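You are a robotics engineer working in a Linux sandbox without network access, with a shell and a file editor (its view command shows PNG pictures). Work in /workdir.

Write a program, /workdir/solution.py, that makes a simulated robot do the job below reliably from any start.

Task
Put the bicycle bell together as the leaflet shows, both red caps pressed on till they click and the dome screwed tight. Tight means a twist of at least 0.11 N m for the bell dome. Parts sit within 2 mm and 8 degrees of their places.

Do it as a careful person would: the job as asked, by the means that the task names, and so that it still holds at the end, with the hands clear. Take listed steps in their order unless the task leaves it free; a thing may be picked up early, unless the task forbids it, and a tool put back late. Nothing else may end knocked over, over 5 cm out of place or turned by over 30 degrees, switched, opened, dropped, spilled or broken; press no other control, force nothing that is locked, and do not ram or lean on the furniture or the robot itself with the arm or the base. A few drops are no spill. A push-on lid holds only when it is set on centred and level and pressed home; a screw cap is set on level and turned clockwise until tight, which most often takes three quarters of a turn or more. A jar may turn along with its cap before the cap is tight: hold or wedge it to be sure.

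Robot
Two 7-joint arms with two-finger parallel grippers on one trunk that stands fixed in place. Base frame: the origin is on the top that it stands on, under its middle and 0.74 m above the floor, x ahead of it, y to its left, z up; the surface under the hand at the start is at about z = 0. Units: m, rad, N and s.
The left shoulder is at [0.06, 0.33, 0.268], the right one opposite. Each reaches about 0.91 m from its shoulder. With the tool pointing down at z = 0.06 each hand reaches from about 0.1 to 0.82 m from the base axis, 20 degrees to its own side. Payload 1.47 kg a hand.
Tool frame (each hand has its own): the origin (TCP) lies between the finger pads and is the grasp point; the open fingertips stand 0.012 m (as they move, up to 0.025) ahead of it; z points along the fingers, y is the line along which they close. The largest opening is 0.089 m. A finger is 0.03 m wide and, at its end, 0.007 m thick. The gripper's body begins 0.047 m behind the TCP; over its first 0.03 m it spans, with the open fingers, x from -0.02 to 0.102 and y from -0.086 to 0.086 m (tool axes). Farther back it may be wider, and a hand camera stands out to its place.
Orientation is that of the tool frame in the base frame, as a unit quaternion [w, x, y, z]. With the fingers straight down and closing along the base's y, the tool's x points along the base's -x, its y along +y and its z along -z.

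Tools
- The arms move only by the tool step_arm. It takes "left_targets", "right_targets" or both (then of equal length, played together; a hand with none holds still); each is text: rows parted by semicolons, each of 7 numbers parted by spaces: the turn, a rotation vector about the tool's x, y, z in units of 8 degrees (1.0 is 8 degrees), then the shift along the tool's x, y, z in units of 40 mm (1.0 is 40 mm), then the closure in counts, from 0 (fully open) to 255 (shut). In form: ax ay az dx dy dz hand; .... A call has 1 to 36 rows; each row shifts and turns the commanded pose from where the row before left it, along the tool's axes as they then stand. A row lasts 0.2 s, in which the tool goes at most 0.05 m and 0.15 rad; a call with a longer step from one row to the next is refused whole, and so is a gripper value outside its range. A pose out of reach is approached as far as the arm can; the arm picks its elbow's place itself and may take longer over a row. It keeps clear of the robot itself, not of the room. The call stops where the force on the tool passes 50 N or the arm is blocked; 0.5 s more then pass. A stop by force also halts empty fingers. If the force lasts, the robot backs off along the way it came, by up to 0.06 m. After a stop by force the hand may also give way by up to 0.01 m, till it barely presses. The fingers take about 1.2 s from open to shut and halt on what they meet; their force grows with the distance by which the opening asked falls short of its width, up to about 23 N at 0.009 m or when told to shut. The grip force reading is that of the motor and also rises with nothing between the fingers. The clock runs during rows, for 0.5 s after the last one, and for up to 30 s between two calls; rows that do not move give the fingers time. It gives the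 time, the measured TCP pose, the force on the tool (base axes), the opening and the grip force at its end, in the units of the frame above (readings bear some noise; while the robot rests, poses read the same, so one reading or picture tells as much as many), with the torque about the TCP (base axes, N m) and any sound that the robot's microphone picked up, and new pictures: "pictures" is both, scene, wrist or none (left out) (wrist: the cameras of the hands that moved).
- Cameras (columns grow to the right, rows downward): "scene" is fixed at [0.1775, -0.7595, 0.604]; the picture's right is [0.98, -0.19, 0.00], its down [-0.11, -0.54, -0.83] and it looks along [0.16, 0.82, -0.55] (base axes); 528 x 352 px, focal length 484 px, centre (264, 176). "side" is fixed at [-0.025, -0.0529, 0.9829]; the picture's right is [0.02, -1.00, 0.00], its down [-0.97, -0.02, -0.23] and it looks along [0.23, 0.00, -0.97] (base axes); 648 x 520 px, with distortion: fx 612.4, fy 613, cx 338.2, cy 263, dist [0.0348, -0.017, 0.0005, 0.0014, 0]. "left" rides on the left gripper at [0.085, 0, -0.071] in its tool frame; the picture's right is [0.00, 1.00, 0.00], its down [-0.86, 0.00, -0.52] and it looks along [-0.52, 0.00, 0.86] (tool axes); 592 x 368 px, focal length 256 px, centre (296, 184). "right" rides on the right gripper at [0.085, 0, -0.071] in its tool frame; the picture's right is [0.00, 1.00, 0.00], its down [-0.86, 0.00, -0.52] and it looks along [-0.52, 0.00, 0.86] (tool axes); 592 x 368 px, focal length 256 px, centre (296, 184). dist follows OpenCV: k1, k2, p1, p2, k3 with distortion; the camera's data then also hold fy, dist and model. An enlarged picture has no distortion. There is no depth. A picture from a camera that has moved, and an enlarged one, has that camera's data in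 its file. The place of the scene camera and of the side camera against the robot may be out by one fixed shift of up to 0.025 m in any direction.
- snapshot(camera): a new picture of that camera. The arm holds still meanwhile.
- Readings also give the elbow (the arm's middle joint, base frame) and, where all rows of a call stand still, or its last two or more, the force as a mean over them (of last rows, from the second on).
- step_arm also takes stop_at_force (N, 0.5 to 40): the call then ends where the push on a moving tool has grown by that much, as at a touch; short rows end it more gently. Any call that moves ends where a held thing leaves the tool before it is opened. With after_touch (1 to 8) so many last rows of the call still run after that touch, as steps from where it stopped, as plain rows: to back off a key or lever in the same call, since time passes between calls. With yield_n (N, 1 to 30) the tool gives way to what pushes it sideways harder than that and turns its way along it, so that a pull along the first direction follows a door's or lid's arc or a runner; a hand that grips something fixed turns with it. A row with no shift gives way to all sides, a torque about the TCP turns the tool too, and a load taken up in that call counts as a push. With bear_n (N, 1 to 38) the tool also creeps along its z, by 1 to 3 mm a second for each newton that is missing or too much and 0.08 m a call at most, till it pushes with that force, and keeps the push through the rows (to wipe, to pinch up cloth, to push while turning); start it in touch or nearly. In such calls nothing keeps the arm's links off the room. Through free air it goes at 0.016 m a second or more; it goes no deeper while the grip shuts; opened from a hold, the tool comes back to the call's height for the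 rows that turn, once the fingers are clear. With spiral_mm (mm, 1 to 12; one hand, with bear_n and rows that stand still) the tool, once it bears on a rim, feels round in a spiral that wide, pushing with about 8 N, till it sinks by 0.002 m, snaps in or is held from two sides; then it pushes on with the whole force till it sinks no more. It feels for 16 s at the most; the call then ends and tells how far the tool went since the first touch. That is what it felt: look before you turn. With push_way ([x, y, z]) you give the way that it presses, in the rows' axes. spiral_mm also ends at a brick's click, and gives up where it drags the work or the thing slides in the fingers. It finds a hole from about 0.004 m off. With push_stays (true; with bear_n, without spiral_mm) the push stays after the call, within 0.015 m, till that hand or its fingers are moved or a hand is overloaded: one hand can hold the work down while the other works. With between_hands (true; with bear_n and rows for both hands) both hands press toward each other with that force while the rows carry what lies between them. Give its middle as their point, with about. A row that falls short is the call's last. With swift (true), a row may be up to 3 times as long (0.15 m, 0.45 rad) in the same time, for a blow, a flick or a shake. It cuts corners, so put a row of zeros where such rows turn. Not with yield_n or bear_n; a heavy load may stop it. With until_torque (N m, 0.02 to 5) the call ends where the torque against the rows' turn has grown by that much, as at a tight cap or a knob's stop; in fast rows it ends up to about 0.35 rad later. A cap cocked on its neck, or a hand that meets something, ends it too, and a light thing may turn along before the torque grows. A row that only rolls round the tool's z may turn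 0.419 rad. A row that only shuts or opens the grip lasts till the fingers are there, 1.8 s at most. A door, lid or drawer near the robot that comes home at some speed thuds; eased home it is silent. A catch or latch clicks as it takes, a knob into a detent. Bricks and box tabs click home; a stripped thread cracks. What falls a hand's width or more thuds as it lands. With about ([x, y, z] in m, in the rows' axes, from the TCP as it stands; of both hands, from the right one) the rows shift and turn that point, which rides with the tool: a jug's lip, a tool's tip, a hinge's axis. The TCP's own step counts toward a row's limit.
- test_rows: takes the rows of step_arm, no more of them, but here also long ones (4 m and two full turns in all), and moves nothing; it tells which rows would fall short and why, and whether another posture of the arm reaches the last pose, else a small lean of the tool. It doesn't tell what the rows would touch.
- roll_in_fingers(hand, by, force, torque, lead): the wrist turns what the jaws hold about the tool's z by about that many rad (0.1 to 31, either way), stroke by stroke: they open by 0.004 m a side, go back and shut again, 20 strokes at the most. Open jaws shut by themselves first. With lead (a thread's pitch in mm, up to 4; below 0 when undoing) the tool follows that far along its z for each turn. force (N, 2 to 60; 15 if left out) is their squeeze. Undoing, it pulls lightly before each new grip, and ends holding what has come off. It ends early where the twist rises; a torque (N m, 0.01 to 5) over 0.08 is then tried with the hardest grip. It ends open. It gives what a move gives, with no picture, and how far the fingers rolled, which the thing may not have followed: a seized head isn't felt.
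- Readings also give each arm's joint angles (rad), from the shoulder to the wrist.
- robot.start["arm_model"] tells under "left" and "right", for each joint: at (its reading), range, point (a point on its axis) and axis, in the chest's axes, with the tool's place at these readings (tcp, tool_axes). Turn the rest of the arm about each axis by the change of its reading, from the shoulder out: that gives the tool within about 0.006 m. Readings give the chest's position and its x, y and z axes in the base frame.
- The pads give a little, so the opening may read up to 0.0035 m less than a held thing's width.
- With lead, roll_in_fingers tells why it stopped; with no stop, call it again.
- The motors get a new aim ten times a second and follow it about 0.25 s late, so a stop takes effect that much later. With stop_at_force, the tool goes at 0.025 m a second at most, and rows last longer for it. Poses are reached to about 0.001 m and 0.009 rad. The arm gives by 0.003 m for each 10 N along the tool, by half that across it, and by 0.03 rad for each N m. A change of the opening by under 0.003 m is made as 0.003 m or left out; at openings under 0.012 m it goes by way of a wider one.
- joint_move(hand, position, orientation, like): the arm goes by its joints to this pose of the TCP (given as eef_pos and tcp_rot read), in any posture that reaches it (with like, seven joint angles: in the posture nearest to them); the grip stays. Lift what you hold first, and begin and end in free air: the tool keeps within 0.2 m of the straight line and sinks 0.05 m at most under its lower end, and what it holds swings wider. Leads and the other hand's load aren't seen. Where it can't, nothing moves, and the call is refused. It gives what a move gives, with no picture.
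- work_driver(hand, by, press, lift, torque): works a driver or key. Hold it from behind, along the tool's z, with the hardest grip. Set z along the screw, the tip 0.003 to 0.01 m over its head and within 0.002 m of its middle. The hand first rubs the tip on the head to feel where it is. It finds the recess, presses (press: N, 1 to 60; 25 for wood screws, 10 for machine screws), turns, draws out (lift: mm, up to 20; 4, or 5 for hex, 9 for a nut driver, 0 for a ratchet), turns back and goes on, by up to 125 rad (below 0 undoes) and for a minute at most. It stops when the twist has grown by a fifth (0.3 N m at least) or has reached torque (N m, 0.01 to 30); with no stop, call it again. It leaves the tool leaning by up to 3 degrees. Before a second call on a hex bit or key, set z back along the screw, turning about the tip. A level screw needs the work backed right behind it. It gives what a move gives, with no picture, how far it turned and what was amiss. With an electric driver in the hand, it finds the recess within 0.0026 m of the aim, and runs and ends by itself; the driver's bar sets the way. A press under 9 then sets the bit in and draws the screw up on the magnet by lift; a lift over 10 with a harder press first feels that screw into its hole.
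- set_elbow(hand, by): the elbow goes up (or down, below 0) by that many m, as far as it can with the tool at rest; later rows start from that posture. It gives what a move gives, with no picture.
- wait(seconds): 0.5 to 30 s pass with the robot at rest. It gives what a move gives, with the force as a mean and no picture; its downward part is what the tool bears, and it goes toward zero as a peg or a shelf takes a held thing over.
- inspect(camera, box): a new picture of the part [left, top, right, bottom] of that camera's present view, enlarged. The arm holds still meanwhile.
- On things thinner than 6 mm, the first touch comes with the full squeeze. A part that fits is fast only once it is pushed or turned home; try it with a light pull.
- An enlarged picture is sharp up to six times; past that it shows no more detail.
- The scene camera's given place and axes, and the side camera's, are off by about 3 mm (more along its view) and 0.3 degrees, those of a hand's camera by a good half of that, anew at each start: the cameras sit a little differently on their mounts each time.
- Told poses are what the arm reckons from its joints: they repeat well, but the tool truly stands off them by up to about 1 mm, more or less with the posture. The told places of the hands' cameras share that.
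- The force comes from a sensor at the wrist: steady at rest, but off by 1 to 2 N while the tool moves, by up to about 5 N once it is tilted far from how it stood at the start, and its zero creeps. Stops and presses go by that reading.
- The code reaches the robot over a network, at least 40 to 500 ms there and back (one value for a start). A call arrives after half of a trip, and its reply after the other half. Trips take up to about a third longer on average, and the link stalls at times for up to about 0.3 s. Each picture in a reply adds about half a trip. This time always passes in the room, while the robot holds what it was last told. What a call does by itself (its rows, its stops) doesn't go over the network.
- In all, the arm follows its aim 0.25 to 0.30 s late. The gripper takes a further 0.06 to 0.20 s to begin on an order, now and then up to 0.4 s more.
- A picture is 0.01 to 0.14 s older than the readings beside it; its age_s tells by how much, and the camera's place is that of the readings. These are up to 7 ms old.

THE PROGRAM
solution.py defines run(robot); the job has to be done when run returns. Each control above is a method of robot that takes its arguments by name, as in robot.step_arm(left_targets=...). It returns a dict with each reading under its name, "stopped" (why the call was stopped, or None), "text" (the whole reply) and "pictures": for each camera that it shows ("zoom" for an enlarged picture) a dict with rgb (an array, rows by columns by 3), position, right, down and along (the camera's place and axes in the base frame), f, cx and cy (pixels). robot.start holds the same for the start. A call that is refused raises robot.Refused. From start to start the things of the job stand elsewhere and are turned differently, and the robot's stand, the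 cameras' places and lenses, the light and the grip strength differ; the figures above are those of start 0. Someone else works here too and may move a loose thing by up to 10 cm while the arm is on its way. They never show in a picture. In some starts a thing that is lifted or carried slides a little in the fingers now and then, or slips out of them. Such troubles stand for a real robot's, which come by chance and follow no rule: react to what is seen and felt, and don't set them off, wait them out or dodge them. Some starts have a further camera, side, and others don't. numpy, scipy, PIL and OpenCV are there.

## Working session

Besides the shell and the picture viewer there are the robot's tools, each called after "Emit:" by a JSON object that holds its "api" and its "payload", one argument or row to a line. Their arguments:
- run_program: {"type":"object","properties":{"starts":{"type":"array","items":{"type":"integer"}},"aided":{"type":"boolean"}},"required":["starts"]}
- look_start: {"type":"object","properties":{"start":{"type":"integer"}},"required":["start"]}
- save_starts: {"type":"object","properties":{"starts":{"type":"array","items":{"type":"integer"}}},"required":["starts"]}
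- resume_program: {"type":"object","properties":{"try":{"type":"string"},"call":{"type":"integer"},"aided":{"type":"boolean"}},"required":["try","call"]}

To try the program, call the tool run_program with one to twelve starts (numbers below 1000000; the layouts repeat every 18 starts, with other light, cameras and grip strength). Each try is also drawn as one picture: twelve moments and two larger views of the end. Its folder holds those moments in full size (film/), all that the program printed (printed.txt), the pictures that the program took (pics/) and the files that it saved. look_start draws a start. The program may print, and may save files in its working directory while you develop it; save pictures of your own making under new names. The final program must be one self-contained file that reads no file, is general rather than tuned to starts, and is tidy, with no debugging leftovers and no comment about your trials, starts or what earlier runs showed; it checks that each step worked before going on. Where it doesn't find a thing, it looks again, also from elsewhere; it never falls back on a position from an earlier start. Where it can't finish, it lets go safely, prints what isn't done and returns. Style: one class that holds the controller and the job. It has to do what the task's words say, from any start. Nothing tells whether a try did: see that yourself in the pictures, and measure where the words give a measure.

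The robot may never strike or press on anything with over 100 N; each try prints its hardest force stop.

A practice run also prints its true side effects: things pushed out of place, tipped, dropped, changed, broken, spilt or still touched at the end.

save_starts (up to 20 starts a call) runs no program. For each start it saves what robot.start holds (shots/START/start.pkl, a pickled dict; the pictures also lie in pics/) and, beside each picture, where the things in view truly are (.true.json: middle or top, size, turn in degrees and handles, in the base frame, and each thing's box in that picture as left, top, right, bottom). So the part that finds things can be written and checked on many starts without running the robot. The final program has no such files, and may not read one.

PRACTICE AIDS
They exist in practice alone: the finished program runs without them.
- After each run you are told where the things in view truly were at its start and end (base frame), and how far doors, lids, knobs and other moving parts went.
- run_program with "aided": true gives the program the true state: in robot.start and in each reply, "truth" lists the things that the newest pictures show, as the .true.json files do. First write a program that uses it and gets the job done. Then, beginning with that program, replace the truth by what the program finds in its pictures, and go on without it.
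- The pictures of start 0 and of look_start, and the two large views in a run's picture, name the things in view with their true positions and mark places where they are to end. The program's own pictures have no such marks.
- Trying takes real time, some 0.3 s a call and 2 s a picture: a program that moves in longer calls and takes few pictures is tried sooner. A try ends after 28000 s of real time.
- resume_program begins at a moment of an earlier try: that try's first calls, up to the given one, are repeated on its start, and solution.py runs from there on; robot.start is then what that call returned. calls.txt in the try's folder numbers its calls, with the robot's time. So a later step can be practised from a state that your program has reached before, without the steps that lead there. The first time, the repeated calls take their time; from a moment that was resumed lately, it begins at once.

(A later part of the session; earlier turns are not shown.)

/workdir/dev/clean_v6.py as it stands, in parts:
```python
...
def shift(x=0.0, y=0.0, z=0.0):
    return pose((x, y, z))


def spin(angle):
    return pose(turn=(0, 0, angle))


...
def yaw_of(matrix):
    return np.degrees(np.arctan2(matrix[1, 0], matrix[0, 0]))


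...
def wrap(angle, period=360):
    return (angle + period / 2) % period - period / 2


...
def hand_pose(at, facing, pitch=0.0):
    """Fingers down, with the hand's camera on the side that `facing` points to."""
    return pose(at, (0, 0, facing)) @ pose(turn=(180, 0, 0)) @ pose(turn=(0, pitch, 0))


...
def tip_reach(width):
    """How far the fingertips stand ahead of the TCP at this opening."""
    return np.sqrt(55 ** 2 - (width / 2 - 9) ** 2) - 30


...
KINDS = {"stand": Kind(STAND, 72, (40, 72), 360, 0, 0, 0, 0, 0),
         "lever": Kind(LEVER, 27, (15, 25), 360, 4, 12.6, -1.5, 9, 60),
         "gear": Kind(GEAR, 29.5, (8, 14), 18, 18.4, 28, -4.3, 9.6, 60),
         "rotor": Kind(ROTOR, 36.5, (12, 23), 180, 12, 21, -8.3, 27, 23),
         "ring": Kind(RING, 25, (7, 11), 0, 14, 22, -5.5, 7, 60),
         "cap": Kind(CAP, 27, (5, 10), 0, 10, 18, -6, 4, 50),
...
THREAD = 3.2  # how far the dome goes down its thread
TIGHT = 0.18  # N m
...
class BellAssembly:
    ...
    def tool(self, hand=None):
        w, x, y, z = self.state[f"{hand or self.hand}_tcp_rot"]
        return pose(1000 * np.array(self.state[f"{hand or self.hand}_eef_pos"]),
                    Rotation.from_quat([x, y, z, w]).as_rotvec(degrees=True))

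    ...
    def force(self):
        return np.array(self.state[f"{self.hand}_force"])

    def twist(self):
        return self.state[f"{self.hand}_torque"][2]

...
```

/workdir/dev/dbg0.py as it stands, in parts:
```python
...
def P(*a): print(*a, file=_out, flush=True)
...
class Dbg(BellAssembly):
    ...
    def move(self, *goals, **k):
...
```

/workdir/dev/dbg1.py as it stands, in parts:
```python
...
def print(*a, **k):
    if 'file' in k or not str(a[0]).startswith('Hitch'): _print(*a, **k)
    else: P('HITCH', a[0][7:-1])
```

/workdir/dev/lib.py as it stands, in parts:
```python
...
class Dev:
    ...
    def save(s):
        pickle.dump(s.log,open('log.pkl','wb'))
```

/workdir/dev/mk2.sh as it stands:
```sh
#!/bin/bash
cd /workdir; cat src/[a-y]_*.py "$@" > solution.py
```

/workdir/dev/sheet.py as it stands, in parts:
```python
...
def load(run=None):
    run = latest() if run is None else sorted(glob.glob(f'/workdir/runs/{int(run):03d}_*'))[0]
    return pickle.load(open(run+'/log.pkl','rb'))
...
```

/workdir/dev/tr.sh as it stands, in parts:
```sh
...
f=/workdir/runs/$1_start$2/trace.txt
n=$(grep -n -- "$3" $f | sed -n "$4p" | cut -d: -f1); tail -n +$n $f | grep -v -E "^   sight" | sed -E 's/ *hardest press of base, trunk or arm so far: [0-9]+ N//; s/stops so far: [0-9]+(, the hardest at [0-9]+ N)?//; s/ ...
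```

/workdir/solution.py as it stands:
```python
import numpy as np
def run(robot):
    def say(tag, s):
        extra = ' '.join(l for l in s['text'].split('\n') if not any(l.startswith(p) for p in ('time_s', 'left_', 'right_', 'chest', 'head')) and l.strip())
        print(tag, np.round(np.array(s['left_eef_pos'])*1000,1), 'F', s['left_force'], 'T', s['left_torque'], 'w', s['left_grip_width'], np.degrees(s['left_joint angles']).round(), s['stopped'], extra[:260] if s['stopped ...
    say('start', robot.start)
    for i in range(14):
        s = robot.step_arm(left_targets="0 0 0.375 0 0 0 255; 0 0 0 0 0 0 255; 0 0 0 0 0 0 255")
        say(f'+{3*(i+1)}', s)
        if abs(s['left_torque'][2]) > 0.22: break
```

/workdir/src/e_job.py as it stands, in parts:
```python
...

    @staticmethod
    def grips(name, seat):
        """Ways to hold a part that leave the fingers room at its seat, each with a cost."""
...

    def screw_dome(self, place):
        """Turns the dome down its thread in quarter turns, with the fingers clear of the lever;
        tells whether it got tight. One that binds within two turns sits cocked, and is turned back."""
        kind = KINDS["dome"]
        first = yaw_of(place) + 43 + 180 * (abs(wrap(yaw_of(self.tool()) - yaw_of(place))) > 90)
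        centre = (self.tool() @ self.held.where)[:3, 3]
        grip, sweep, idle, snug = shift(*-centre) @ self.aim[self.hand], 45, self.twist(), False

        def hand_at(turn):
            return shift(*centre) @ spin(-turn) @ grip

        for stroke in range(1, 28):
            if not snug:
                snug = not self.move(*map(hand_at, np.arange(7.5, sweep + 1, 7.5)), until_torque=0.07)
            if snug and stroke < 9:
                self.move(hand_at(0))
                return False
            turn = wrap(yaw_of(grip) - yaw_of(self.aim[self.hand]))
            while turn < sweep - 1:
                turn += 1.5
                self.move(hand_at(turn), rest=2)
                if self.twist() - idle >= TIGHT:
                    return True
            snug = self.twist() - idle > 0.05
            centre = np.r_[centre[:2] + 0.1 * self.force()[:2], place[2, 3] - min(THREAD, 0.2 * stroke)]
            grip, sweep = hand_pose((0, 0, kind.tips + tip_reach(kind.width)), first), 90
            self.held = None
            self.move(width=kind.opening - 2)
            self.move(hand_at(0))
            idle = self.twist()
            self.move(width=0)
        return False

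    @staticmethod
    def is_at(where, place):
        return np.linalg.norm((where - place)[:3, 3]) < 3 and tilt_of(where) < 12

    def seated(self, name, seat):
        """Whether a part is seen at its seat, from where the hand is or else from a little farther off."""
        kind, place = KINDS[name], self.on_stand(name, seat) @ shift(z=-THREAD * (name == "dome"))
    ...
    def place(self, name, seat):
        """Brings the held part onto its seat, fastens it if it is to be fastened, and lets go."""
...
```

```bash
cd /workdir && cp dev/clean_v6.py solution.py && python - <<'E'
import re
p='src/e_job.py'; s=open(p).read()
a=s.index('    def screw_dome'); b=s.index('    @staticmethod\n    def is_at')
new='''    def screw_dome(self, place):
        """Starts the held dome on its thread, then turns it down in quarter turns, with the hand upright and clear
        of the lever; tells whether it got tight. One that binds within two turns sits cocked, and is undone."""
        kind = KINDS["dome"]
        first = yaw_of(place) + 43 + 180 * (abs(wrap(yaw_of(self.tool()) - yaw_of(place))) > 90)
        centre = (self.tool() @ self.held.where)[:3, 3]
        grip, snug, self.held = shift(*-centre) @ self.aim[self.hand], False, None

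        def hand_at(turn):
            return shift(*centre) @ spin(-turn) @ grip

        def grip_anew(turn):
            self.move(width=kind.opening - 2)
            self.move(hand_at(turn))
            idle_twist = self.twist()
            self.move(width=0)
            return idle_twist

        self.move(*map(hand_at, np.linspace(7.5, 45, 6)), until_torque=TIGHT)
        grip = hand_pose((0, 0, kind.tips + tip_reach(kind.width)), first)
        for stroke in range(1, 27):
            centre = np.r_[centre[:2] + 0.1 * self.force()[:2], place[2, 3] - min(THREAD, 0.2 * stroke)]
            idle = grip_anew(0)
            if not snug:
                self.move(*map(hand_at, np.linspace(7.5, 90, 12)), until_torque=0.07)
            for turn in np.arange(wrap(yaw_of(grip) - yaw_of(self.aim[self.hand])), 89, 1.5):
                self.move(hand_at(turn + 1.5), rest=2)
                if self.twist() - idle < TIGHT:
                    continue
                if stroke >= 8:
                    return True
                for _ in range(stroke + 2):
                    self.move(hand_at(0))
                    grip_anew(90)
                return False
            snug = self.twist() - idle > 0.05
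        return False

'''
open(p,'w').write(s[:a]+new+s[b:])
E
cat > dev/dbg_bind.py <<'E'
_twist = Dbg.twist
def _fake(self):
    f = sys._getframe(1)
    if f.f_code.co_name == 'screw_dome' and not getattr(self, 'faked', 0) > 1:
        if f.f_locals.get('stroke') >= getattr(self, 'at_stroke', None) if hasattr(self, 'at_stroke') else setattr(self, 'at_stroke', int(RNG.integers(1, 5))):
            self.faked = getattr(self, 'faked', 0) + 1; P('FAKE BIND', f.f_locals['stroke']); return 0.3
    return _twist(self)
Dbg.twist = _fake
E
dev/mk2.sh dev/dbg0.py dev/dbg_bind.py && python -m py_compile solution.py && grep -c "" solution.py; grep -c "w 65\.\|w 66\.0" runs/055_start913/trace.txt; tail -n 22 runs/055_start913/trace.txt | sed -E 's/ +/ /g' | cut -c1-150
```

```text
1768
32
617 move l [234.8 490.1 101.5] 133 err [-0.3 0.1 0. ] F [-0.5 0.4 0.2] Tz 0.00 w 65.6 
620 move l [235. 490. 101.3] -137 err [-0.5 -0.1 0.3] F [-0.7 -0.5 0.6] Tz -0.01 w 65.6 
622 move l [235. 490. 101.3] -137 err [-0.6 0.2 0.3] F [-2.1 2.5 0.1] Tz -0.03 w 56.4 
624 move l [235. 490. 101.3] 133 err [-0.1 0.5 0. ] F [-0.9 -0.4 -0.6] Tz -0.07 w 56.4 [ 53 -39 -74 149 132 -55 33] FAIL stopped in row 5 (left hand):
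625 move l [235. 490. 101.3] -164 err [-0.5 0.3 -0.1] F [-0.5 -0.2 -0.3] Tz -0.02 w 56.4 
626 move l [235. 490. 101.3] -166 err [-0.5 0.3 -0.1] F [-0.5 -0.3 0.2] Tz 0.10 w 56.4 
627 move l [235. 490. 101.3] -167 err [-0.5 0.2 -0.1] F [-0.5 -0.1 0.1] Tz 0.11 w 56.4 
628 move l [235. 490. 101.3] -169 err [-0.5 0.2 -0.1] F [-0.8 -0.2 0.1] Tz 0.10 w 56.4 
630 move l [235. 490. 101.3] -170 err [-0.5 0.2 -0.1] F [-0.6 -0.4 0.1] Tz 0.13 w 56.4 
631 move l [235. 490. 101.3] -172 err [-0.5 0.3 -0.1] F [-0.6 -0.3 0.3] Tz 0.12 w 56.4 
632 move l [235. 490. 101.3] -173 err [-0.5 0.3 -0.1] F [-0.6 -0.2 0.3] Tz 0.16 w 56.4 
633 move l [235. 490. 101.3] -175 err [-0.5 0.3 -0.1] F [-0.6 0. 0. ] Tz 0.16 w 56.4 
634 move l [235. 490. 101.3] -176 err [-0.5 0.3 -0.1] F [-0.7 0.1 0. ] Tz 0.16 w 56.4 
636 move l [235. 490. 101.3] -178 err [-0.4 0.2 -0.1] F [-0.6 -0. -0.1] Tz 0.17 w 56.4 
637 move l [235. 490. 101.3] -178 err [-0.4 0.2 -0.1] F [-0.7 -0.1 0.1] Tz 0.16 w 56.4 
638 move l [235. 490. 101.3] -178 err [-0.4 0.2 -0.1] F [-0.6 0.1 0.1] Tz 0.00 w 67.7 
640 move l [235. 490. 147.3] -178 err [-0. 0.1 -0.3] F [-0.5 0.1 0.1] Tz 0.01 w 67.7 
 sight dome v[89] at [235.23 490.58 77.99] yaw 0.0 tilt 1.8 q 0.70 d [ 0.03 -0.04 1.07 -0.21 -1.76 0. ]
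SEATED dome 1.0
641 move l [235. 490. 190.] -178 err [ 0.3 -0.1 0.2] F [-0.4 0.1 0.1] Tz -0.01 w 67.7 
648 swing l [330. 250. 290.] -0 err [-0.5 -0.4 0.4] F [ 0.8 0. -0.2] Tz 0.00 w 67.7 [ 16 -39 0 141 0 79 16] 
650 swing l [300. 370. 520.] 0 err [-0.2 0.1 -0.7] F [0.5 0.1 0. ] Tz -0.01 w 67.7 [ -9 -31 0 95 0 116 -9] 
```

Emit:
{"api": "run_program", "payload": {
  "starts": [806,913,901,904]
}}

```text
start 806: the program ran to its end; ended at 1131 s after 595 calls; force stops 0; side effects: none; picture: runs/057_start806/film.png
truly, at the start (base frame, m): thumb lever middle [0.238, 0.603, 0.027], turned -121.0 degrees; white gear middle [0.186, 0.636, 0.025], turned -121.0 degrees; yellow striker rotor middle [0.145, 0.66, 0.029], turned -121.0 degrees; brass striker ring middle [0.267, 0.331, 0.024], turned -75.0 degrees; brass striker ring middle [0.281, 0.281, 0.024], turned -75.0 degrees; red peg cap middle [0.223, 0.319, 0.024], turned -75.0 degrees; red peg cap middle [0.236, 0.269, 0.024], turned -75.0 degrees; bell dome middle [0.144, 0.46, 0.015], turned 98.0 degrees; cassette leaflet middle [0.504, -0.12, 0.133], turned -90.0 degrees; red knurled ring middle [0.293, 0.048, 0.026], turned -90.0 degrees; rusty sprocket middle [0.293, 0.128, 0.026], turned -90.0 degrees; sprocket board middle [0.255, 0.088, 0.014], turned -90.0 degrees; gold sprocket middle [0.217, 0.088, 0.026], turned -90.0 degrees; gear board middle [0.196, 0.63, 0.014], turned -121.0 degrees; new silver sprocket middle [0.217, 0.012, 0.026], turned -90.0 degrees; black sprocket middle [0.217, 0.164, 0.026], turned -90.0 degrees
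truly, at the end (base frame, m): thumb lever middle [0.212, 0.436, 0.079], turned -90.0 degrees; white gear middle [0.235, 0.426, 0.077], turned -161.0 degrees; yellow striker rotor middle [0.235, 0.44, 0.084], turned -91.0 degrees; brass striker ring middle [0.236, 0.456, 0.087], turned 16.0 degrees; brass striker ring middle [0.235, 0.425, 0.087], turned -23.0 degrees; red peg cap middle [0.235, 0.456, 0.093], turned 143.0 degrees; red peg cap middle [0.235, 0.425, 0.093], turned 92.0 degrees; bell dome middle [0.235, 0.44, 0.094], turned 101.0 degrees
The bell is put together.

start 913: the program ran to its end; ended at 1510 s after 730 calls; force stops 0; side effects: none; picture: runs/057_start913/film.png
truly, at the start (base frame, m): thumb lever middle [0.292, 0.657, 0.027], turned -71.0 degrees; white gear middle [0.233, 0.639, 0.025], turned -71.0 degrees; yellow striker rotor middle [0.188, 0.624, 0.029], turned -71.0 degrees; brass striker ring middle [0.27, 0.359, 0.024], turned -84.0 degrees; brass striker ring middle [0.275, 0.308, 0.024], turned -84.0 degrees; red peg cap middle [0.224, 0.354, 0.024], turned -84.0 degrees; red peg cap middle [0.23, 0.303, 0.024], turned -84.0 degrees; bell dome middle [0.13, 0.456, 0.015], turned -179.0 degrees; red knurled ring middle [0.293, 0.098, 0.026], turned -90.0 degrees; cassette leaflet middle [0.504, -0.07, 0.133], turned -90.0 degrees; new silver sprocket middle [0.217, 0.062, 0.026], turned -90.0 degrees; rusty sprocket middle [0.293, 0.178, 0.026], turned -90.0 degrees; gold sprocket middle [0.217, 0.138, 0.026], turned -90.0 degrees; sprocket board middle [0.255, 0.138, 0.014], turned -90.0 degrees; black sprocket middle [0.217, 0.214, 0.026], turned -90.0 degrees; gear board middle [0.245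, 0.643, 0.014], turned -71.0 degrees
truly, at the end (base frame, m): thumb lever middle [0.212, 0.486, 0.079], turned -89.0 degrees; yellow striker rotor middle [0.235, 0.49, 0.084], turned -89.0 degrees; brass striker ring middle [0.235, 0.506, 0.087], turned -16.0 degrees; brass striker ring middle [0.235, 0.476, 0.087], turned 21.0 degrees; red peg cap middle [0.234, 0.506, 0.093], turned 63.0 degrees; bell dome middle [0.235, 0.49, 0.094], turned 33.0 degrees
The bell is put together.

start 901: the program ran to its end; ended at 955 s after 525 calls; force stops 0; side effects: none; picture: runs/057_start901/film.png
truly, at the start (base frame, m): thumb lever middle [0.272, 0.14, 0.027], turned -72.0 degrees; white gear middle [0.212, 0.123, 0.025], turned -72.0 degrees; yellow striker rotor middle [0.167, 0.108, 0.029], turned -72.0 degrees; brass striker ring middle [0.219, -0.181, 0.024], turned -99.0 degrees; brass striker ring middle [0.211, -0.233, 0.024], turned -99.0 degrees; red peg cap middle [0.174, -0.174, 0.024], turned -99.0 degrees; red peg cap middle [0.165, -0.225, 0.024], turned -99.0 degrees; bell dome middle [0.13, -0.027, 0.015], turned 137.0 degrees; bell leaflet middle [0.533, 0.044, 0.133], turned -99.0 degrees; cassette leaflet middle [0.504, -0.62, 0.133], turned -90.0 degrees; rusty sprocket middle [0.293, -0.372, 0.026], turned -90.0 degrees; red knurled ring middle [0.293, -0.452, 0.026], turned -90.0 degrees; gear board middle [0.224, 0.127, 0.014], turned -72.0 degrees; sprocket board middle [0.255, -0.412, 0.014], turned -90.0 degrees; black sprocket middle [0.217, -0.336, 0.026], turned -90.0 degrees; dome board middle [0.231, -0.209, 0.013], turned -99.0 degrees
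truly, at the end (base frame, m): thumb lever middle [0.212, -0.064, 0.079], turned -90.0 degrees; white gear middle [0.235, -0.074, 0.077], turned -179.0 degrees; yellow striker rotor middle [0.235, -0.06, 0.084], turned 89.0 degrees; brass striker ring middle [0.235, -0.045, 0.087], turned -99.0 degrees; brass striker ring middle [0.234, -0.075, 0.087], turned -77.0 degrees; red peg cap middle [0.235, -0.044, 0.093], turned 65.0 degrees; red peg cap middle [0.235, -0.075, 0.093], turned -58.0 degrees; bell dome middle [0.235, -0.06, 0.094], turned -52.0 degrees
The bell is put together.

start 904: the program ran to its end; ended at 1753 s after 699 calls; force stops 0; side effects: none; picture: runs/057_start904/film.png
truly, at the start (base frame, m): thumb lever middle [0.237, 0.083, 0.027], turned -94.0 degrees; white gear middle [0.176, 0.089, 0.025], turned -94.0 degrees; yellow striker rotor middle [0.128, 0.092, 0.029], turned -94.0 degrees; brass striker ring middle [0.163, -0.169, 0.024], turned -92.0 degrees; brass striker ring middle [0.161, -0.221, 0.024], turned -92.0 degrees; red peg cap middle [0.117, -0.168, 0.024], turned -92.0 degrees; red peg cap middle [0.115, -0.22, 0.024], turned -92.0 degrees; bell dome middle [0.254, -0.249, 0.022], turned -96.0 degrees; bell leaflet middle [0.506, 0.016, 0.133], turned -92.0 degrees; cassette leaflet middle [0.504, -0.62, 0.133], turned -90.0 degrees; rusty sprocket middle [0.293, -0.372, 0.026], turned -90.0 degrees; sprocket board middle [0.255, -0.412, 0.014], turned -90.0 degrees; gold sprocket middle [0.217, -0.412, 0.026], turned -90.0 degrees; gear board middle [0.188, 0.088, 0.014], turned -94.0 degrees; black sprocket middle [0.217, -0.336, 0.026], turned -90.0 degrees
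truly, at the end (base frame, m): thumb lever middle [0.212, -0.064, 0.079], turned -89.0 degrees; white gear middle [0.235, -0.074, 0.077], turned -162.0 degrees; yellow striker rotor middle [0.235, -0.06, 0.084], turned -90.0 degrees; brass striker ring middle [0.235, -0.045, 0.087], turned 162.0 degrees; brass striker ring middle [0.235, -0.076, 0.087], turned -67.0 degrees; red peg cap middle [0.373, 0.511, 0.004], turned -60.0 degrees; red peg cap middle [0.115, -0.22, 0.024], turned -92.0 degrees; bell dome middle [0.254, -0.25, 0.022], turned -95.0 degrees
Stopped: the cap could not be fitted.
Not done: cap, cap, dome.
```

```bash
cd /workdir && cp dev/clean_v6.py solution.py && for s in 806 913 901 904; do echo "-- $s"; grep -n -E "HITCH|FAKE|DRAG|RELEASE|SETDOWN" runs/057_start$s/trace.txt | cut -c1-110 | head -50; done
```

```text
-- 806
413:HITCH the fingers cannot get round the dome
465:FAKE BIND 2
470:FAKE BIND 3
494:HITCH the dome does not get tight
516:== SETDOWN dome w 57
520:RELEASE dome [327. 798.   9.] lean 0 tilt 17 fall 0
-- 913
49:HITCH the lever has slipped out of the fingers
71:HITCH the lever is not in the fingers
221:HITCH the lever does not go on
222:== SETDOWN lever w 4
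228:RELEASE lever [326. 846.   7.] lean 0 tilt 2 fall 0
605:FAKE BIND 2
610:FAKE BIND 3
634:HITCH the dome does not get tight
657:== SETDOWN dome w 57
661:RELEASE dome [323. 869.   7.] lean 0 tilt 13 fall 0
-- 901
361:FAKE BIND 2
366:FAKE BIND 3
390:HITCH the dome does not get tight
413:== SETDOWN dome w 57
418:RELEASE dome [273. 252.   1.] lean 0 tilt 0 fall 1
-- 904
341:HITCH the cap has slipped out of the fingers
364:HITCH the fingers cannot get round the cap
380:HITCH the fingers cannot get round the cap
395:DRAG [ 216. -172.   45.]
417:DRAG [ 223. -169.   45.]
440:HITCH the fingers cannot get round the cap
457:HITCH the fingers cannot get round the cap
474:DRAG [ 238. -164.   46.]
498:HITCH the fingers cannot get round the cap
515:HITCH the fingers cannot get round the cap
532:DRAG [ 245. -166.   45.]
557:HITCH the fingers cannot get round the cap
574:HITCH the fingers cannot get round the cap
590:DRAG [ 258. -165.   45.]
614:DRAG [ 250. -170.   45.]
638:DRAG [ 254. -173.   43.]
667:== SETDOWN cap w 10
672:RELEASE cap [317. 341.  30.] lean 65 tilt 62 fall 22
701:== SETDOWN cap w 10
706:RELEASE cap [315. 345.  26.] lean 65 tilt 76 fall 19
742:== SETDOWN cap w 10
762:RELEASE cap [315. 470.  27.] lean 65 tilt 75 fall 20
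786:DRAG [328. 506.  34.]
```

```bash
cd /workdir && cat src/d_find.py
```

```text
    # ------------------------------------------------------------------------------ finding

    def calibrate(self):
        """Finds how the camera truly sits on the hand from pictures of its own fingers."""
        for y in (0, 150, -150):
            self.swing(hand_pose((340, SIDE[self.hand] * (200 + y), 340), 0, 12))
            views = []
            for width in (60, 24):
                self.move(width=width)
                view = self.look(carry(self.tool(), (0, 0, 8)), 55)
                views.append({**view, "screens": [], "shape": fingers(self.width()),
                              "camera": self.told_mount[self.hand]})
            starts = [FINGER_AXES @ shift(x=along) for along in range(-9, 10, 3)]
            starts += search(views[1], views[1]["shape"], starts, 6, len(starts))
            fits = [fit(views, None, FINGER_AXES, (2, 2, 2, 0.2, 0.2, 0.05), start, (12, 10, 8, 6, 4, 3, 2.5, 2.5))
                    for start in starts]
            where, share = max(fits, key=lambda result: result[1])
            if share > 0.6:
                self.mount[self.hand] = FINGER_AXES @ inverse(where) @ self.told_mount[self.hand]
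                self.calibrated.add(self.hand)
                return
        raise Hitch(f"the {self.hand} camera does not show its fingers")

    def assembly(self):
        return [(KINDS[name].shape, where) for name, where in self.built()]

    @staticmethod
    def identify(name, view, patch):
        """The pose of a thing of this kind that stands upright at a patch of its colour; None if there is none.
        The dome's edges are faint, so the better its patch, the fewer of them need to show."""
        kind = KINDS[name]
        upright, radius = shift(*patch.place[:2], kind.rest), 12 + kind.patch[1] / 2
        if name == "dome":
            leaning = [upright @ shift(z=6) @ spin(a) @ pose(turn=(14, 0, 0)) @ spin(-a) for a in range(0, 360, 45)]
            where, share = sight(view, DOME, [upright, *leaning], radius, (5, 5, 2, 4, 4, 0.1))
            return where if share > 0.77 - 0.22 * patch.score else None
        guesses = [upright @ spin(angle) for angle in range(0, kind.period or 1, 6 if name == "gear" else 9)]
        where, share = sight(view, kind.shape, guesses, radius, (5, 5, 1.5, 0.3, 0.3, 10 if kind.period else 0.1))
        return where if share > 0.62 else None

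    def overview(self, y, x=340, facing=0):
        """Looks over the table from near one station. Returns the view and what its pixels look like."""
        self.use("left")
        self.rise(140)
        self.move(width=0)
        y = np.clip(y, -320, max(self.table) - 180)
        if not (self.swing(hand_pose((x, y, 320), facing, 12)) or self.swing(hand_pose((300, y, 320), 0, 12))):
            raise Hitch("the hand cannot get to its lookout")
        view = self.look()
        view["screens"] = [(fingers(0, 1), view["tool"] @ FINGER_AXES)]
        if facing == 0:
            self.table_colour = np.median(np.float32(view["rgb"][60:230]).reshape(-1, 3), 0) + 4
        likeness = colours(view, self.table_colour)
        self.bare = np.vstack([self.bare, bare_table(view, self.table_colour)])
        if facing == 0:
            elsewhere = self.paper[np.abs(self.paper[:, 1] - y) > 150]
            self.paper = np.vstack([elsewhere, paper_edge(view, likeness["paper"])])
            self.table += table_ends(view)
        beside_trunk = 1 - silhouette(view, TRUNK)
        return view, {name: image * beside_trunk for name, image in likeness.items()}

    def candidates(self, name, view, likeness, near, z=20):
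        """Patches at this height that may be a thing of this kind, the best and those nearest to `near` first."""
        found = patches(view, likeness[name], z, *KINDS[name].patch)
        found.sort(key=lambda patch: (1 + np.sum((patch.place - near)[:2] ** 2) / 150 ** 2) / patch.score)
        view = {**view, "screens": view["screens"] + self.assembly()}
        return [Patch(score, place) for score, place in found
                if place[0] > -45 and not screened(view, [place])[0] and self.paper_gap(place[None]) > 0]

    def is_taken(self, place, names):
        return any(np.linalg.norm(where[:2, 3] - place[:2]) < KINDS[name].patch[1] + 4
                   for name in names for where in self.known[name])

    def close_look(self, name, place, margin=0):
        view = self.look(place + (0, 0, 25 * (name == "stand")), 2.6 * KINDS[name].patch[1] + 20 + margin)
        view["screens"] += self.assembly()
        return crisp(view) if name == "dome" else view

    def scan(self, y, wanted):
        """Takes a close look at whatever may be wanted of the things in view from one station."""
        try:
            view, likeness = self.overview(y)
        except Hitch:
            return
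        for name, count in wanted.items():
            near = self.known["stand"][0][:3, 3] if self.known["stand"] else (240, y, 0)
            misses = 0
            for patch in self.candidates(name, view, likeness, near):
                if len(self.known[name]) < count and misses < 4 and not self.is_taken(patch.place, PARTS):
                    where = self.identify(name, self.close_look(name, patch.place), patch)
                    if where is None:
                        misses += 1
                    else:
                        self.known[name].append(where)

    def survey(self):
        """Goes from station to station until the stand and all parts are known, and notes their boards."""
        def missing():
            wanted = Counter(["stand", *[name for name, _ in reversed(STEPS)]])
            return {name: count for name, count in wanted.items() if len(self.known[name]) < count}

        for y in (200, -60, 330, -300, 80, 450):
            if not self.known["stand"]:
                self.scan(y, missing())
        if not self.known["stand"]:
            raise DeadEnd("the bell's stand is not to be seen")
        for offset in (-120, 120, 0, -270, 270, -190, 190):
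            if missing():
                self.scan(self.known["stand"][0][1, 3] + offset, missing())
        self.pins = [Post(*where[:2, 3], *((16, 20) if name == "lever" else (4, 28)))
                     for name in PARTS if name != "dome" for where in self.known[name]]
        for first, second, half in BOARDS:
            if self.known[first] and self.known[second]:
                start, middle = (np.mean(self.known[name], 0)[:2, 3] for name in (first, second))
                x, y = unit(middle - start)
                self.boards.append(Post(*middle + (14 * x, 14 * y), 1, 7, 90, half, np.degrees(np.arctan2(y, x))))

    def settle(self, name, view, where):
        """A part's pose slid along its ray from the camera onto the table or a board, if it is about that low."""
        height = lowest(where, SKINS[name]) - self.known["stand"][0][2, 3] + KINDS["stand"].rest
        gap = height - BOARD_TOP * (height > BOARD_TOP / 2)
        return slide(view, where, shift(z=-gap) @ where, (0, 0, 1)) if height < BOARD_TOP + 3 else where

    def examine(self, name, patch):
        """The pose of a part that may lie any way up at a patch, from two views; None if it is not there.
        For a dome that stands upright on the table one view will do."""
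        kind, place, station = KINDS[name], patch.place, self.aim[self.hand]
        middle = (SKINS[name].min(0) + SKINS[name].max(0)) / 2
        slack, least = (10, 10, 10, 15, 15, 15 if kind.period else 0.1), 0.72 if name == "dome" else 0.55
        first = self.close_look(name, place)
        guesses = [shift(*place) @ way_up @ shift(*-middle) for way_up in ways_up(kind.period)]
        fits = fullest([first], kind.shape, search(first, kind.shape, guesses, 10, 120), slack, least)[:12]
        beyond = 100 * np.sign(carry(inverse(station), place)[1])
        for aside in (station @ shift(y=-beyond), station @ shift(y=beyond)):
            if fits and self.effort(self.hand, aside, 0) < 10 and self.swing(aside):
                views = [self.close_look(name, fits[0][:3, 3], 25), first]
                crossed = [cross_sight(views, kind.shape, [where], 20, slack)[0] for where in fits]
                for where in fullest(views, kind.shape, crossed, slack, least):
                    if not can_rest(where, SKINS[name]):
                        where = fit([first], kind.shape, where, slack)[0]
                    alike = name == "ring" and tilt_of(where) > 90
                    return self.settle(name, first, where @ pose(2 * middle, (180, 0, 0)) if alike else where)
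        where = self.identify(name, first, patch) if name == "dome" and not self.is_over_bell(shift(*place)) else None
        return None if where is None else self.settle(name, first, where)

    def is_over_bell(self, where):
        return np.hypot(*(where - self.known["stand"][0])[:2, 3]) < 50

    def is_borne(self, name, where):
        """Whether there is something under a part for it to lie on: the table, a board, a pin or the bell."""
        stand, heights = self.known["stand"][0][:3, 3], carry(where, SKINS[name])[:, 2]
        on_pin = any(np.hypot(*where[:2, 3] - pin[:2]) < pin.radius + KINDS[name].patch[1] for pin in self.pins)
        if name == "dome":
            perched = heights.max() > stand[2] + 28 and tilt_of(where) < 60
        else:
            perched = heights.min() > stand[2] - 8
        return (perched and self.is_over_bell(where)) or heights.min() < (35 if on_pin else 17)

    def letdowns_at(self, place):
        return sum(np.linalg.norm(spot - place[:2]) < 8 for spot in self.letdowns)

    def is_new(self, name, place):
        """Whether a place holds no known part of this kind, nor has been tried in vain several times."""
        fitted = any(other == name and np.linalg.norm(where[:2, 3] - place[:2]) < 8 for other, where in self.built())
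        return not (fitted or self.is_taken(place, [name]) or self.letdowns_at(place) > 4)

    def find(self, name, near):
        """Looks from several sides for one more part of this kind, on the table and on the bell."""
        x, y, stand = np.clip(near[0], 230, 340), near[1], self.known["stand"][0][:3, 3]
        for station in ((y + 90,), (y - 90,), (y, x, -90), (y, x, 90), (y + 250,), (y - 250,), (y + 450,), (y - 450,)):
            try:
                view, likeness = self.overview(*station)
            except Hitch:
                continue
            on_bell = [patch for patch in self.candidates(name, view, likeness, stand, stand[2] + 25)
                       if np.hypot(*(patch.place - stand)[:2]) < 40 and self.is_new(name, patch.place)]
            on_table = [patch for patch in self.candidates(name, view, likeness, near)
                        if self.is_new(name, patch.place)]
            for patch in on_table[:2] + on_bell[:1] + on_table[2:4]:
                where = self.examine(name, patch)
                if where is not None and self.is_new(name, where[:3, 3]) and self.is_borne(name, where):
                    self.known[name].insert(0, where)
                    return
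        raise DeadEnd(f"the {name} is not to be seen where a hand can get at it")
```

View /workdir/runs/057_start904/film.png

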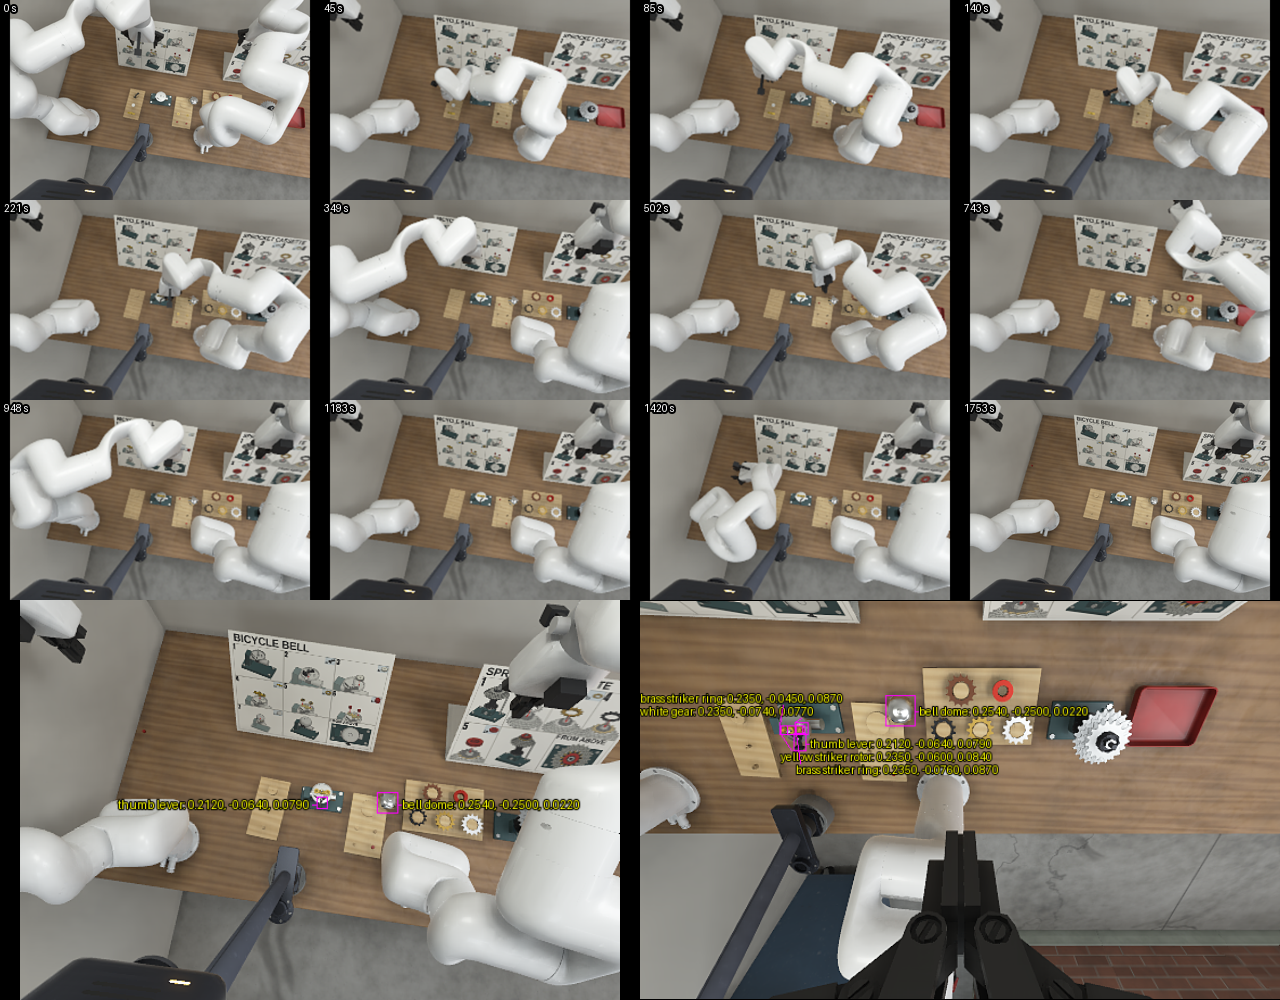

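```bash
cd /workdir && sed -n '338,480p' runs/057_start904/trace.txt | grep -v -E "^   sight|swing|refused" | sed -E 's/ *hardest press of base, trunk or arm so far: [0-9]+ N//; s/stops so far: [0-9]+(, the hardest at [0-9]+ N)?//; s/ +/ /g; s/\[ /[/g; s/Tz \S+ //' | grep -v -E "move . \[\S+ \S+ (1[3-9][0-9]|[2-5][0-9][0-9])" | cut -c1-190
```

```text
== place cap [10.14 -0.01 19.96 119.49 -119.07 -15.79]
HITCH the cap has slipped out of the fingers
SEATED cap 0.0
 EXAMINE cap [222. -168. 20.] v74-75 [219.4 -173.16 15.3 ] yaw 9 tilt 61 low 7.5
== pick cap
 plans 0 0.1s []
 relays 623 16.9s [(27.4, 'l', 0, 12, 'lean', 0), (27.8, 'l', 0, 12, 'lean', 0)]
384 move l [225.5 -173.2 69. ] -24 err [-0.2 -0.1 0.2] F [0.2 0. 0.3] w 20.8 
 cross_sight cap v[76, 77] at [220.35 -172.37 16.57] yaw 8.6 tilt 64.0 q 0.84 d [0.54 1.66 0.29 3.91 -0.37 -0. ]
386 move l [225. -174.2 52.7] -26 err [0. 0.1 0.2] F [0. -0.4 0.2] w 20.8 
389 move l [225.6 -173.1 29.7] -26 err [-0.1 0.3 -11.5] F [0.2 -0.7 -0.6] w 20.8 [64 29 9 111 -7 44 51] FAIL stopped in row 12 (left hand): touch
HITCH the fingers cannot get round the cap
 EXAMINE cap [223. -169. 20.] v79-80 [220.44 -173.95 12.59] yaw 20 tilt 89 low 7.5
== pick cap
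 plans 0 0.1s []
 relays 438 16.3s [(30.3, 'l', 0, 12, 'lean', 0), (31.5, 'l', 0, 12, 'lean', 0)]
432 move l [225.7 -175. 69. ] -36 err [-0.3 0.2 0.5] F [0.2 -0. -0.3] w 20.8 
 cross_sight cap v[81, 82] at [221.65 -173.08 14.27] yaw 19.0 tilt 91.3 q 0.82 d [1.59 1.54 -0.39 1.84 -1.14 0. ]
433 move l [225.8 -174.4 52.8] -37 err [0.1 0.5 -0.1] F [-0. -0.5 -0.1] w 20.8 
436 move l [226.1 -174.1 29.8] -37 err [-0.6 0.4 -10.8] F [0. -0.4 -0.5] w 20.8 [60 28 12 112 -8 42 41] FAIL stopped in row 12 (left hand): touch
HITCH the fingers cannot get round the cap
 EXAMINE cap [223. -169. 20.] v84-85 [220.45 -173.66 12.6 ] yaw 20 tilt 89 low 7.5
== pick cap
 plans 0 0.1s []
 relays 438 17.9s [(30.3, 'l', 0, 12, 'lean', 0), (31.5, 'l', 0, 12, 'lean', 0)]
486 move r [217.1 -169.7 81.3] 30 err [0.3 -0.3 -0.1] F [-0.2 -0.3 0.2] w 24.0 
 cross_sight cap v[86, 87] at [221.23 -174.18 14.47] yaw 19.6 tilt 90.2 q 0.92 d [0.74 1.79 0.78 0.9 -0.56 -0. ]
DRAG [216. -172. 45.]
488 move r [217.1 -169.7 81.3] 30 err [0.2 -0.2 -0.2] F [-0.2 -0.2 0.1] w 0.0 
490 move r [216.3 -172.1 60.3] 30 err [-0.7 0.2 0.2] F [-0.2 -0.3 0.2] w 0.0 
492 move r [216.1 -171.8 40.3] 30 err [-3.2 0.2 -7.5] F [-0.9 -0.4 -0.2] w 0.0 [34 -7 7 157 8 54 5] FAIL stopped in row 10 (right hand): touch
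494 move r [216.2 -172. 45.9] 30 err [-0.2 0.1 -2.4] F [-3.9 0. -4.8] w 0.0 
498 move r [261.2 -172. 45.9] 30 err [-0.2 -0.3 0.5] F [-0.5 -0.4 0.3] w 0.0 
499 move r [261.5 -172.6 85.9] 30 err [-0.2 -0.2 -0.1] F [-0.1 -0.4 0.3] w 0.0 
 EXAMINE cap [229. -167. 20.] v89-90 [226.24 -171.41 12.8 ] yaw 4 tilt 88 low 7.5
== pick cap
 plans 0 0.1s []
 relays 451 18.5s [(31.2, 'l', 0, 12, 'lean', 0), (31.3, 'l', 0, 12, 'lean', 0)]
551 move r [224.2 -167.5 81.4] 30 err [-0. -0.3 -0.2] F [-0.7 -0.1 -0.1] w 24.0 
 cross_sight cap v[91, 92] at [226.92 -171.76 14.6 ] yaw 3.3 tilt 87.5 q 0.83 d [0.96 1.64 0.48 -0.12 -0.73 0. ]
DRAG [223. -169. 45.]
553 move r [224.2 -167.6 81.4] 30 err [-0.1 -0.3 0. ] F [-0.5 0.1 0. ] w 0.0 
554 move r [223.2 -169. 60.4] 29 err [0. -0.5 0.3] F [-0.4 -0.1 0.1] w 0.0 
558 move r [223.2 -169. 40.4] 29 err [-3.1 0.2 -7.3] F [-0.9 -0.2 -0.9] w 0.0 [33 -5 8 156 6 54 7] FAIL stopped in row 11 (right hand): touch
559 move r [223.2 -169. 45.8] 29 err [-0.4 0. -2.2] F [-3.5 1.2 -5.2] w 0.0 
562 move r [268.2 -169. 45.8] 29 err [0.4 0.5 0.6] F [-0.7 -0.1 0.3] w 0.0 
564 move r [268.2 -169. 85.8] 29 err [-0.3 -0.2 0.2] F [-0.4 -0.1 0.7] w 0.0 
 EXAMINE cap [238. -167. 20.] v94-95 [235.18 -170.98 13.12] yaw 3 tilt 85 low 7.5
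== pick cap
 plans 0 0.1s []
 relays 484 17.5s [(30.6, 'l', 0, 12, 'lean', 0), (30.7, 'l', 0, 12, 'lean', 0)]
608 move l [240.6 -173.2 69. ] -48 err [-0.1 -0.2 -0.1] F [-0.2 -0.1 -0.4] w 20.8 
 cross_sight cap v[96, 97] at [236.55 -170.35 14.11] yaw 2.5 tilt 85.8 q 0.92 d [1.46 0.96 -0.48 0.91 -0.45 -0. ]
610 move l [241.2 -172.5 52.9] -48 err [0. -0.5 -0. ] F [-0.1 -0.1 -0.4] w 20.8 
613 move l [241.4 -172.3 29.9] -48 err [0.6 -0. -10.5] F [-0.1 -0.5 -1.6] w 20.8 [61 28 10 112 -8 41 27] FAIL stopped in row 12 (left hand): touch
HITCH the fingers cannot get round the cap
 EXAMINE cap [238. -166. 20.] v99-100 [235.24 -171.05 13.11] yaw 4 tilt 85 low 7.5
== pick cap
 plans 0 0.1s []
 relays 484 17.5s [(30.4, 'l', 0, 12, 'lean', 0), (30.4, 'l', 0, 12, 'lean', 0)]
659 move r [240.6 -173.3 69. ] -48 err [0.2 0.2 0.3] F [-0.1 0.4 0.3] w 20.8 
 cross_sight cap v[101, 102] at [236.28 -170.81 14.54] yaw 2.9 tilt 85.8 q 0.90 d [1.28 1.23 -0.06 0.87 -0.64 -0. ]
661 move r [240.7 -172.7 52.9] -48 err [0.3 0.2 0.1] F [-0.1 0.4 -0.1] w 20.8 
663 move r [240.9 -172.6 29.9] -48 err [0.3 0. -10.6] F [-0.1 0.4 -0.5] w 20.8 [46 -22 -7 175 -4 26 92] FAIL stopped in row 11 (right hand): touch
HITCH the fingers cannot get round the cap
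 EXAMINE cap [238. -167. 20.] v104-105 [235.22 -170.93 13.14] yaw 5 tilt 85 low 7.5
== pick cap
 plans 0 0.1s []
 relays 459 19.1s [(30.5, 'l', 0, 12, 'lean', 0), (30.5, 'l', 0, 12, 'lean', 0)]
724 move r [235.4 -165.7 81.6] -105 err [0. 0. 0.1] F [0. 0.4 0.1] w 24.0 
 cross_sight cap v[106, 107] at [236.99 -169.77 14.44] yaw 4.3 tilt 86.2 q 0.94 d [2.23 0.51 -0.97 1.48 -0.43 -0. ]
DRAG [238. -164. 46.]
726 move r [235.4 -165.7 81.6] -105 err [-0.2 -0.1 -0.1] F [0. 0.3 -0.1] w 0.0 
728 move r [237.8 -163.9 60.5] -105 err [0.7 0.1 0.4] F [0.3 0.3 -0.1] w 0.0 
730 move r [237.6 -163.8 40.5] -105 err [-3.4 -0. -6.7] F [-0.3 0.2 -0.4] w 0.0 [96 -28 -60 165 142 -11 -3] FAIL stopped in row 11 (right hand): touch
732 move r [237.7 -163.9 45.5] -105 err [-1.1 -0.3 -1.9] F [-1.8 1. -6. ] w 0.0 
736 move r [280. -179.2 45.5] -105 err [-0.1 0.4 0.2] F [0.2 0.3 0.3] w 0.0 
737 move r [280.3 -179.3 85.5] -105 err [0.3 -0.2 0.1] F [0.3 0.5 0.5] w 0.0 
```

```bash
cd /workdir && sed -n '640,800p' runs/057_start904/trace.txt | grep -E "EXAMINE|plans|relays|RELEASE|cross_sight|DRAG" | sed -E 's/ +/ /g; s/\[ /[/g' | cut -c1-170; grep -n "^CAP\|^RING" -A2 src/*.py | cut -c1-200
```

```text
 EXAMINE cap [276. -188. 20.] v149-150 [268.8 -191.07 1.29] yaw 79 tilt 142 low -1.2
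 plans 0 0.1s []
 relays 64 21.2s [(53.6, 'l', 0, 10, 'lean', 15), (58.4, 'l', 0, 10, 'lean', 15)]
 cross_sight cap v[151, 152] at [270.53 -191.29 1.66] yaw 77.6 tilt 141.7 q 0.52 d [0.09 1.14 -1.37 0.22 1.78 -0. ]
RELEASE cap [317. 341. 30.] lean 65 tilt 62 fall 22
 EXAMINE cap [331. 317. 20.] v154-155 [327.36 315.84 -1.09] yaw 70 tilt 179 low -1.2
 plans 0 0.1s []
 relays 2225 25.9s [(56.7, 'l', 0, 10, 'lean', 40), (57.7, 'l', 0, 10, 'lean', 40)]
 cross_sight cap v[156, 157] at [326.96 315.4 -0.38] yaw 70.1 tilt 179.6 q 0.82 d [-0.54 -0.24 -0.71 -0.71 -1.15 -0. ]
RELEASE cap [315. 345. 26.] lean 65 tilt 76 fall 19
 EXAMINE cap [337. 427. 20.] v159-160 [334.36 429.74 -1.1 ] yaw -120 tilt 179 low -1.2
 plans 0 0.1s []
 relays 1076 22.9s [(59.0, 'l', 0, 10, 'lean', 40), (59.5, 'l', 0, 10, 'lean', 40)]
 cross_sight cap v[161, 162] at [335.98 429.94 -0.72] yaw -120.4 tilt 179.6 q 0.80 d [-1. -1.29 -0.41 0.92 0.06 0. ]
RELEASE cap [315. 470. 27.] lean 65 tilt 75 fall 20
 EXAMINE cap [331. 506. 20.] v164-165 [327.56 511.09 -1.12] yaw 155 tilt 179 low -1.2
 plans 0 0.1s []
 relays 0 18.4s []
 cross_sight cap v[166, 167] at [328.33 511.03 -0.54] yaw 155.2 tilt 179.8 q 0.78 d [-0.72 0.28 -0.59 0.72 -0.45 0. ]
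DRAG [328. 506. 34.]
src/a_geo.py:243:RING = [rod(7, -3, 0, "tbs"), marks(circle(3.83, 0)), under(marks(circle(3.83, -3)))]
src/a_geo.py:244:CAP = [rod(5, -7, -1, "tbs"), rod(5, -1, 0, "t", top=4), under(marks(circle(1.7, -7)))]
src/a_geo.py-245-DOME_PROFILE = [(29, 0), (29, 4), (28.8, 8), (28.3, 11), (27.5, 14), (26.4, 16.5), (25, 19), (23.3, 21.2),
src/a_geo.py-246-                (21.2, 23.2), (18.5, 25), (15, 26.6), (11, 27.8), (6.25, 28.6)]
```

```bash
cd /workdir && cat > /tmp/v.py <<'E'
import pickle, numpy as np, cv2
from PIL import Image
L=pickle.load(open('runs/057_start904/log.pkl','rb'))
ids=[78,81,82,96,97,102]
W,H=592,368
im=Image.new('RGB',(W*2,H*3))
for i,n in enumerate(ids):
    im.paste(Image.fromarray(L[n]['rgb']).resize((W,H)),((i%2)*W,(i//2)*H)); print(n,L[n]['rgb'].shape,L[n]['name'])
im.save('/tmp/m.png')
E
python /tmp/v.py; sed -n 1,80p src/a_geo.py
```

```text
78 (368, 592, 3) overview
81 (368, 592, 3) hover
82 (368, 592, 3) hover
96 (368, 592, 3) hover
97 (368, 592, 3) hover
102 (368, 592, 3) hover
"""Puts the bicycle bell together: lever, gear, rotor, two rings, two caps and the dome.

Lengths are in mm and angles in degrees; a pose is a 4 x 4 matrix. Things are found by colour in
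the hand cameras' pictures and then measured by fitting the edges of their shapes.
"""
from collections import Counter, namedtuple
from contextlib import suppress
from functools import cache
from itertools import product

import cv2
import numpy as np
from scipy.spatial.distance import cdist
from scipy.spatial.transform import Rotation

# ---------------------------------------------------------------------------------- poses


def pose(at=(0, 0, 0), turn=(0, 0, 0)):
    """The pose with this origin and this rotation vector."""
    matrix = np.eye(4)
    matrix[:3, :3] = Rotation.from_rotvec(np.array(turn, float), degrees=True).as_matrix()
    matrix[:3, 3] = at
    return matrix


def shift(x=0.0, y=0.0, z=0.0):
    return pose((x, y, z))


def spin(angle):
    return pose(turn=(0, 0, angle))


def inverse(matrix):
    return np.linalg.inv(matrix)


def carry(matrix, points):
    return np.asarray(points, float) @ matrix[:3, :3].T + matrix[:3, 3]


def turn_of(matrix):
    return Rotation.from_matrix(matrix[:3, :3]).as_rotvec(degrees=True)


def yaw_of(matrix):
    return np.degrees(np.arctan2(matrix[1, 0], matrix[0, 0]))


def tilt_of(matrix):
    return np.degrees(np.arccos(np.clip(matrix[2, 2], -1, 1)))


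def wrap(angle, period=360):
    return (angle + period / 2) % period - period / 2


def unit(vector):
    return vector / np.linalg.norm(vector)


def ways_up(period):
    """Orientations spread evenly over all the ways that a thing with this turn of symmetry can lie."""
    tilts = [pose(turn=np.degrees(np.arccos(height)) * spin(137.5 * index)[:3, 0])
             for index, height in enumerate(np.linspace(1, -1, 130))]
    return [tilt @ spin(angle) for tilt in tilts for angle in range(0, period or 1, 20 if period > 20 else 9)]


def hand_pose(at, facing, pitch=0.0):
    """Fingers down, with the hand's camera on the side that `facing` points to."""
    return pose(at, (0, 0, facing)) @ pose(turn=(180, 0, 0)) @ pose(turn=(0, pitch, 0))


# ---------------------------------------------------------------------------------- shapes
# A shape is a list of pieces. A piece may have "edges" (rows of point and tangent), "planes"
# that bound it and hide what lies behind, and a "cone" or "hull" whose outline depends on the eye.
# A piece that is "under" the rest shows its edges only from the side and from below.
```

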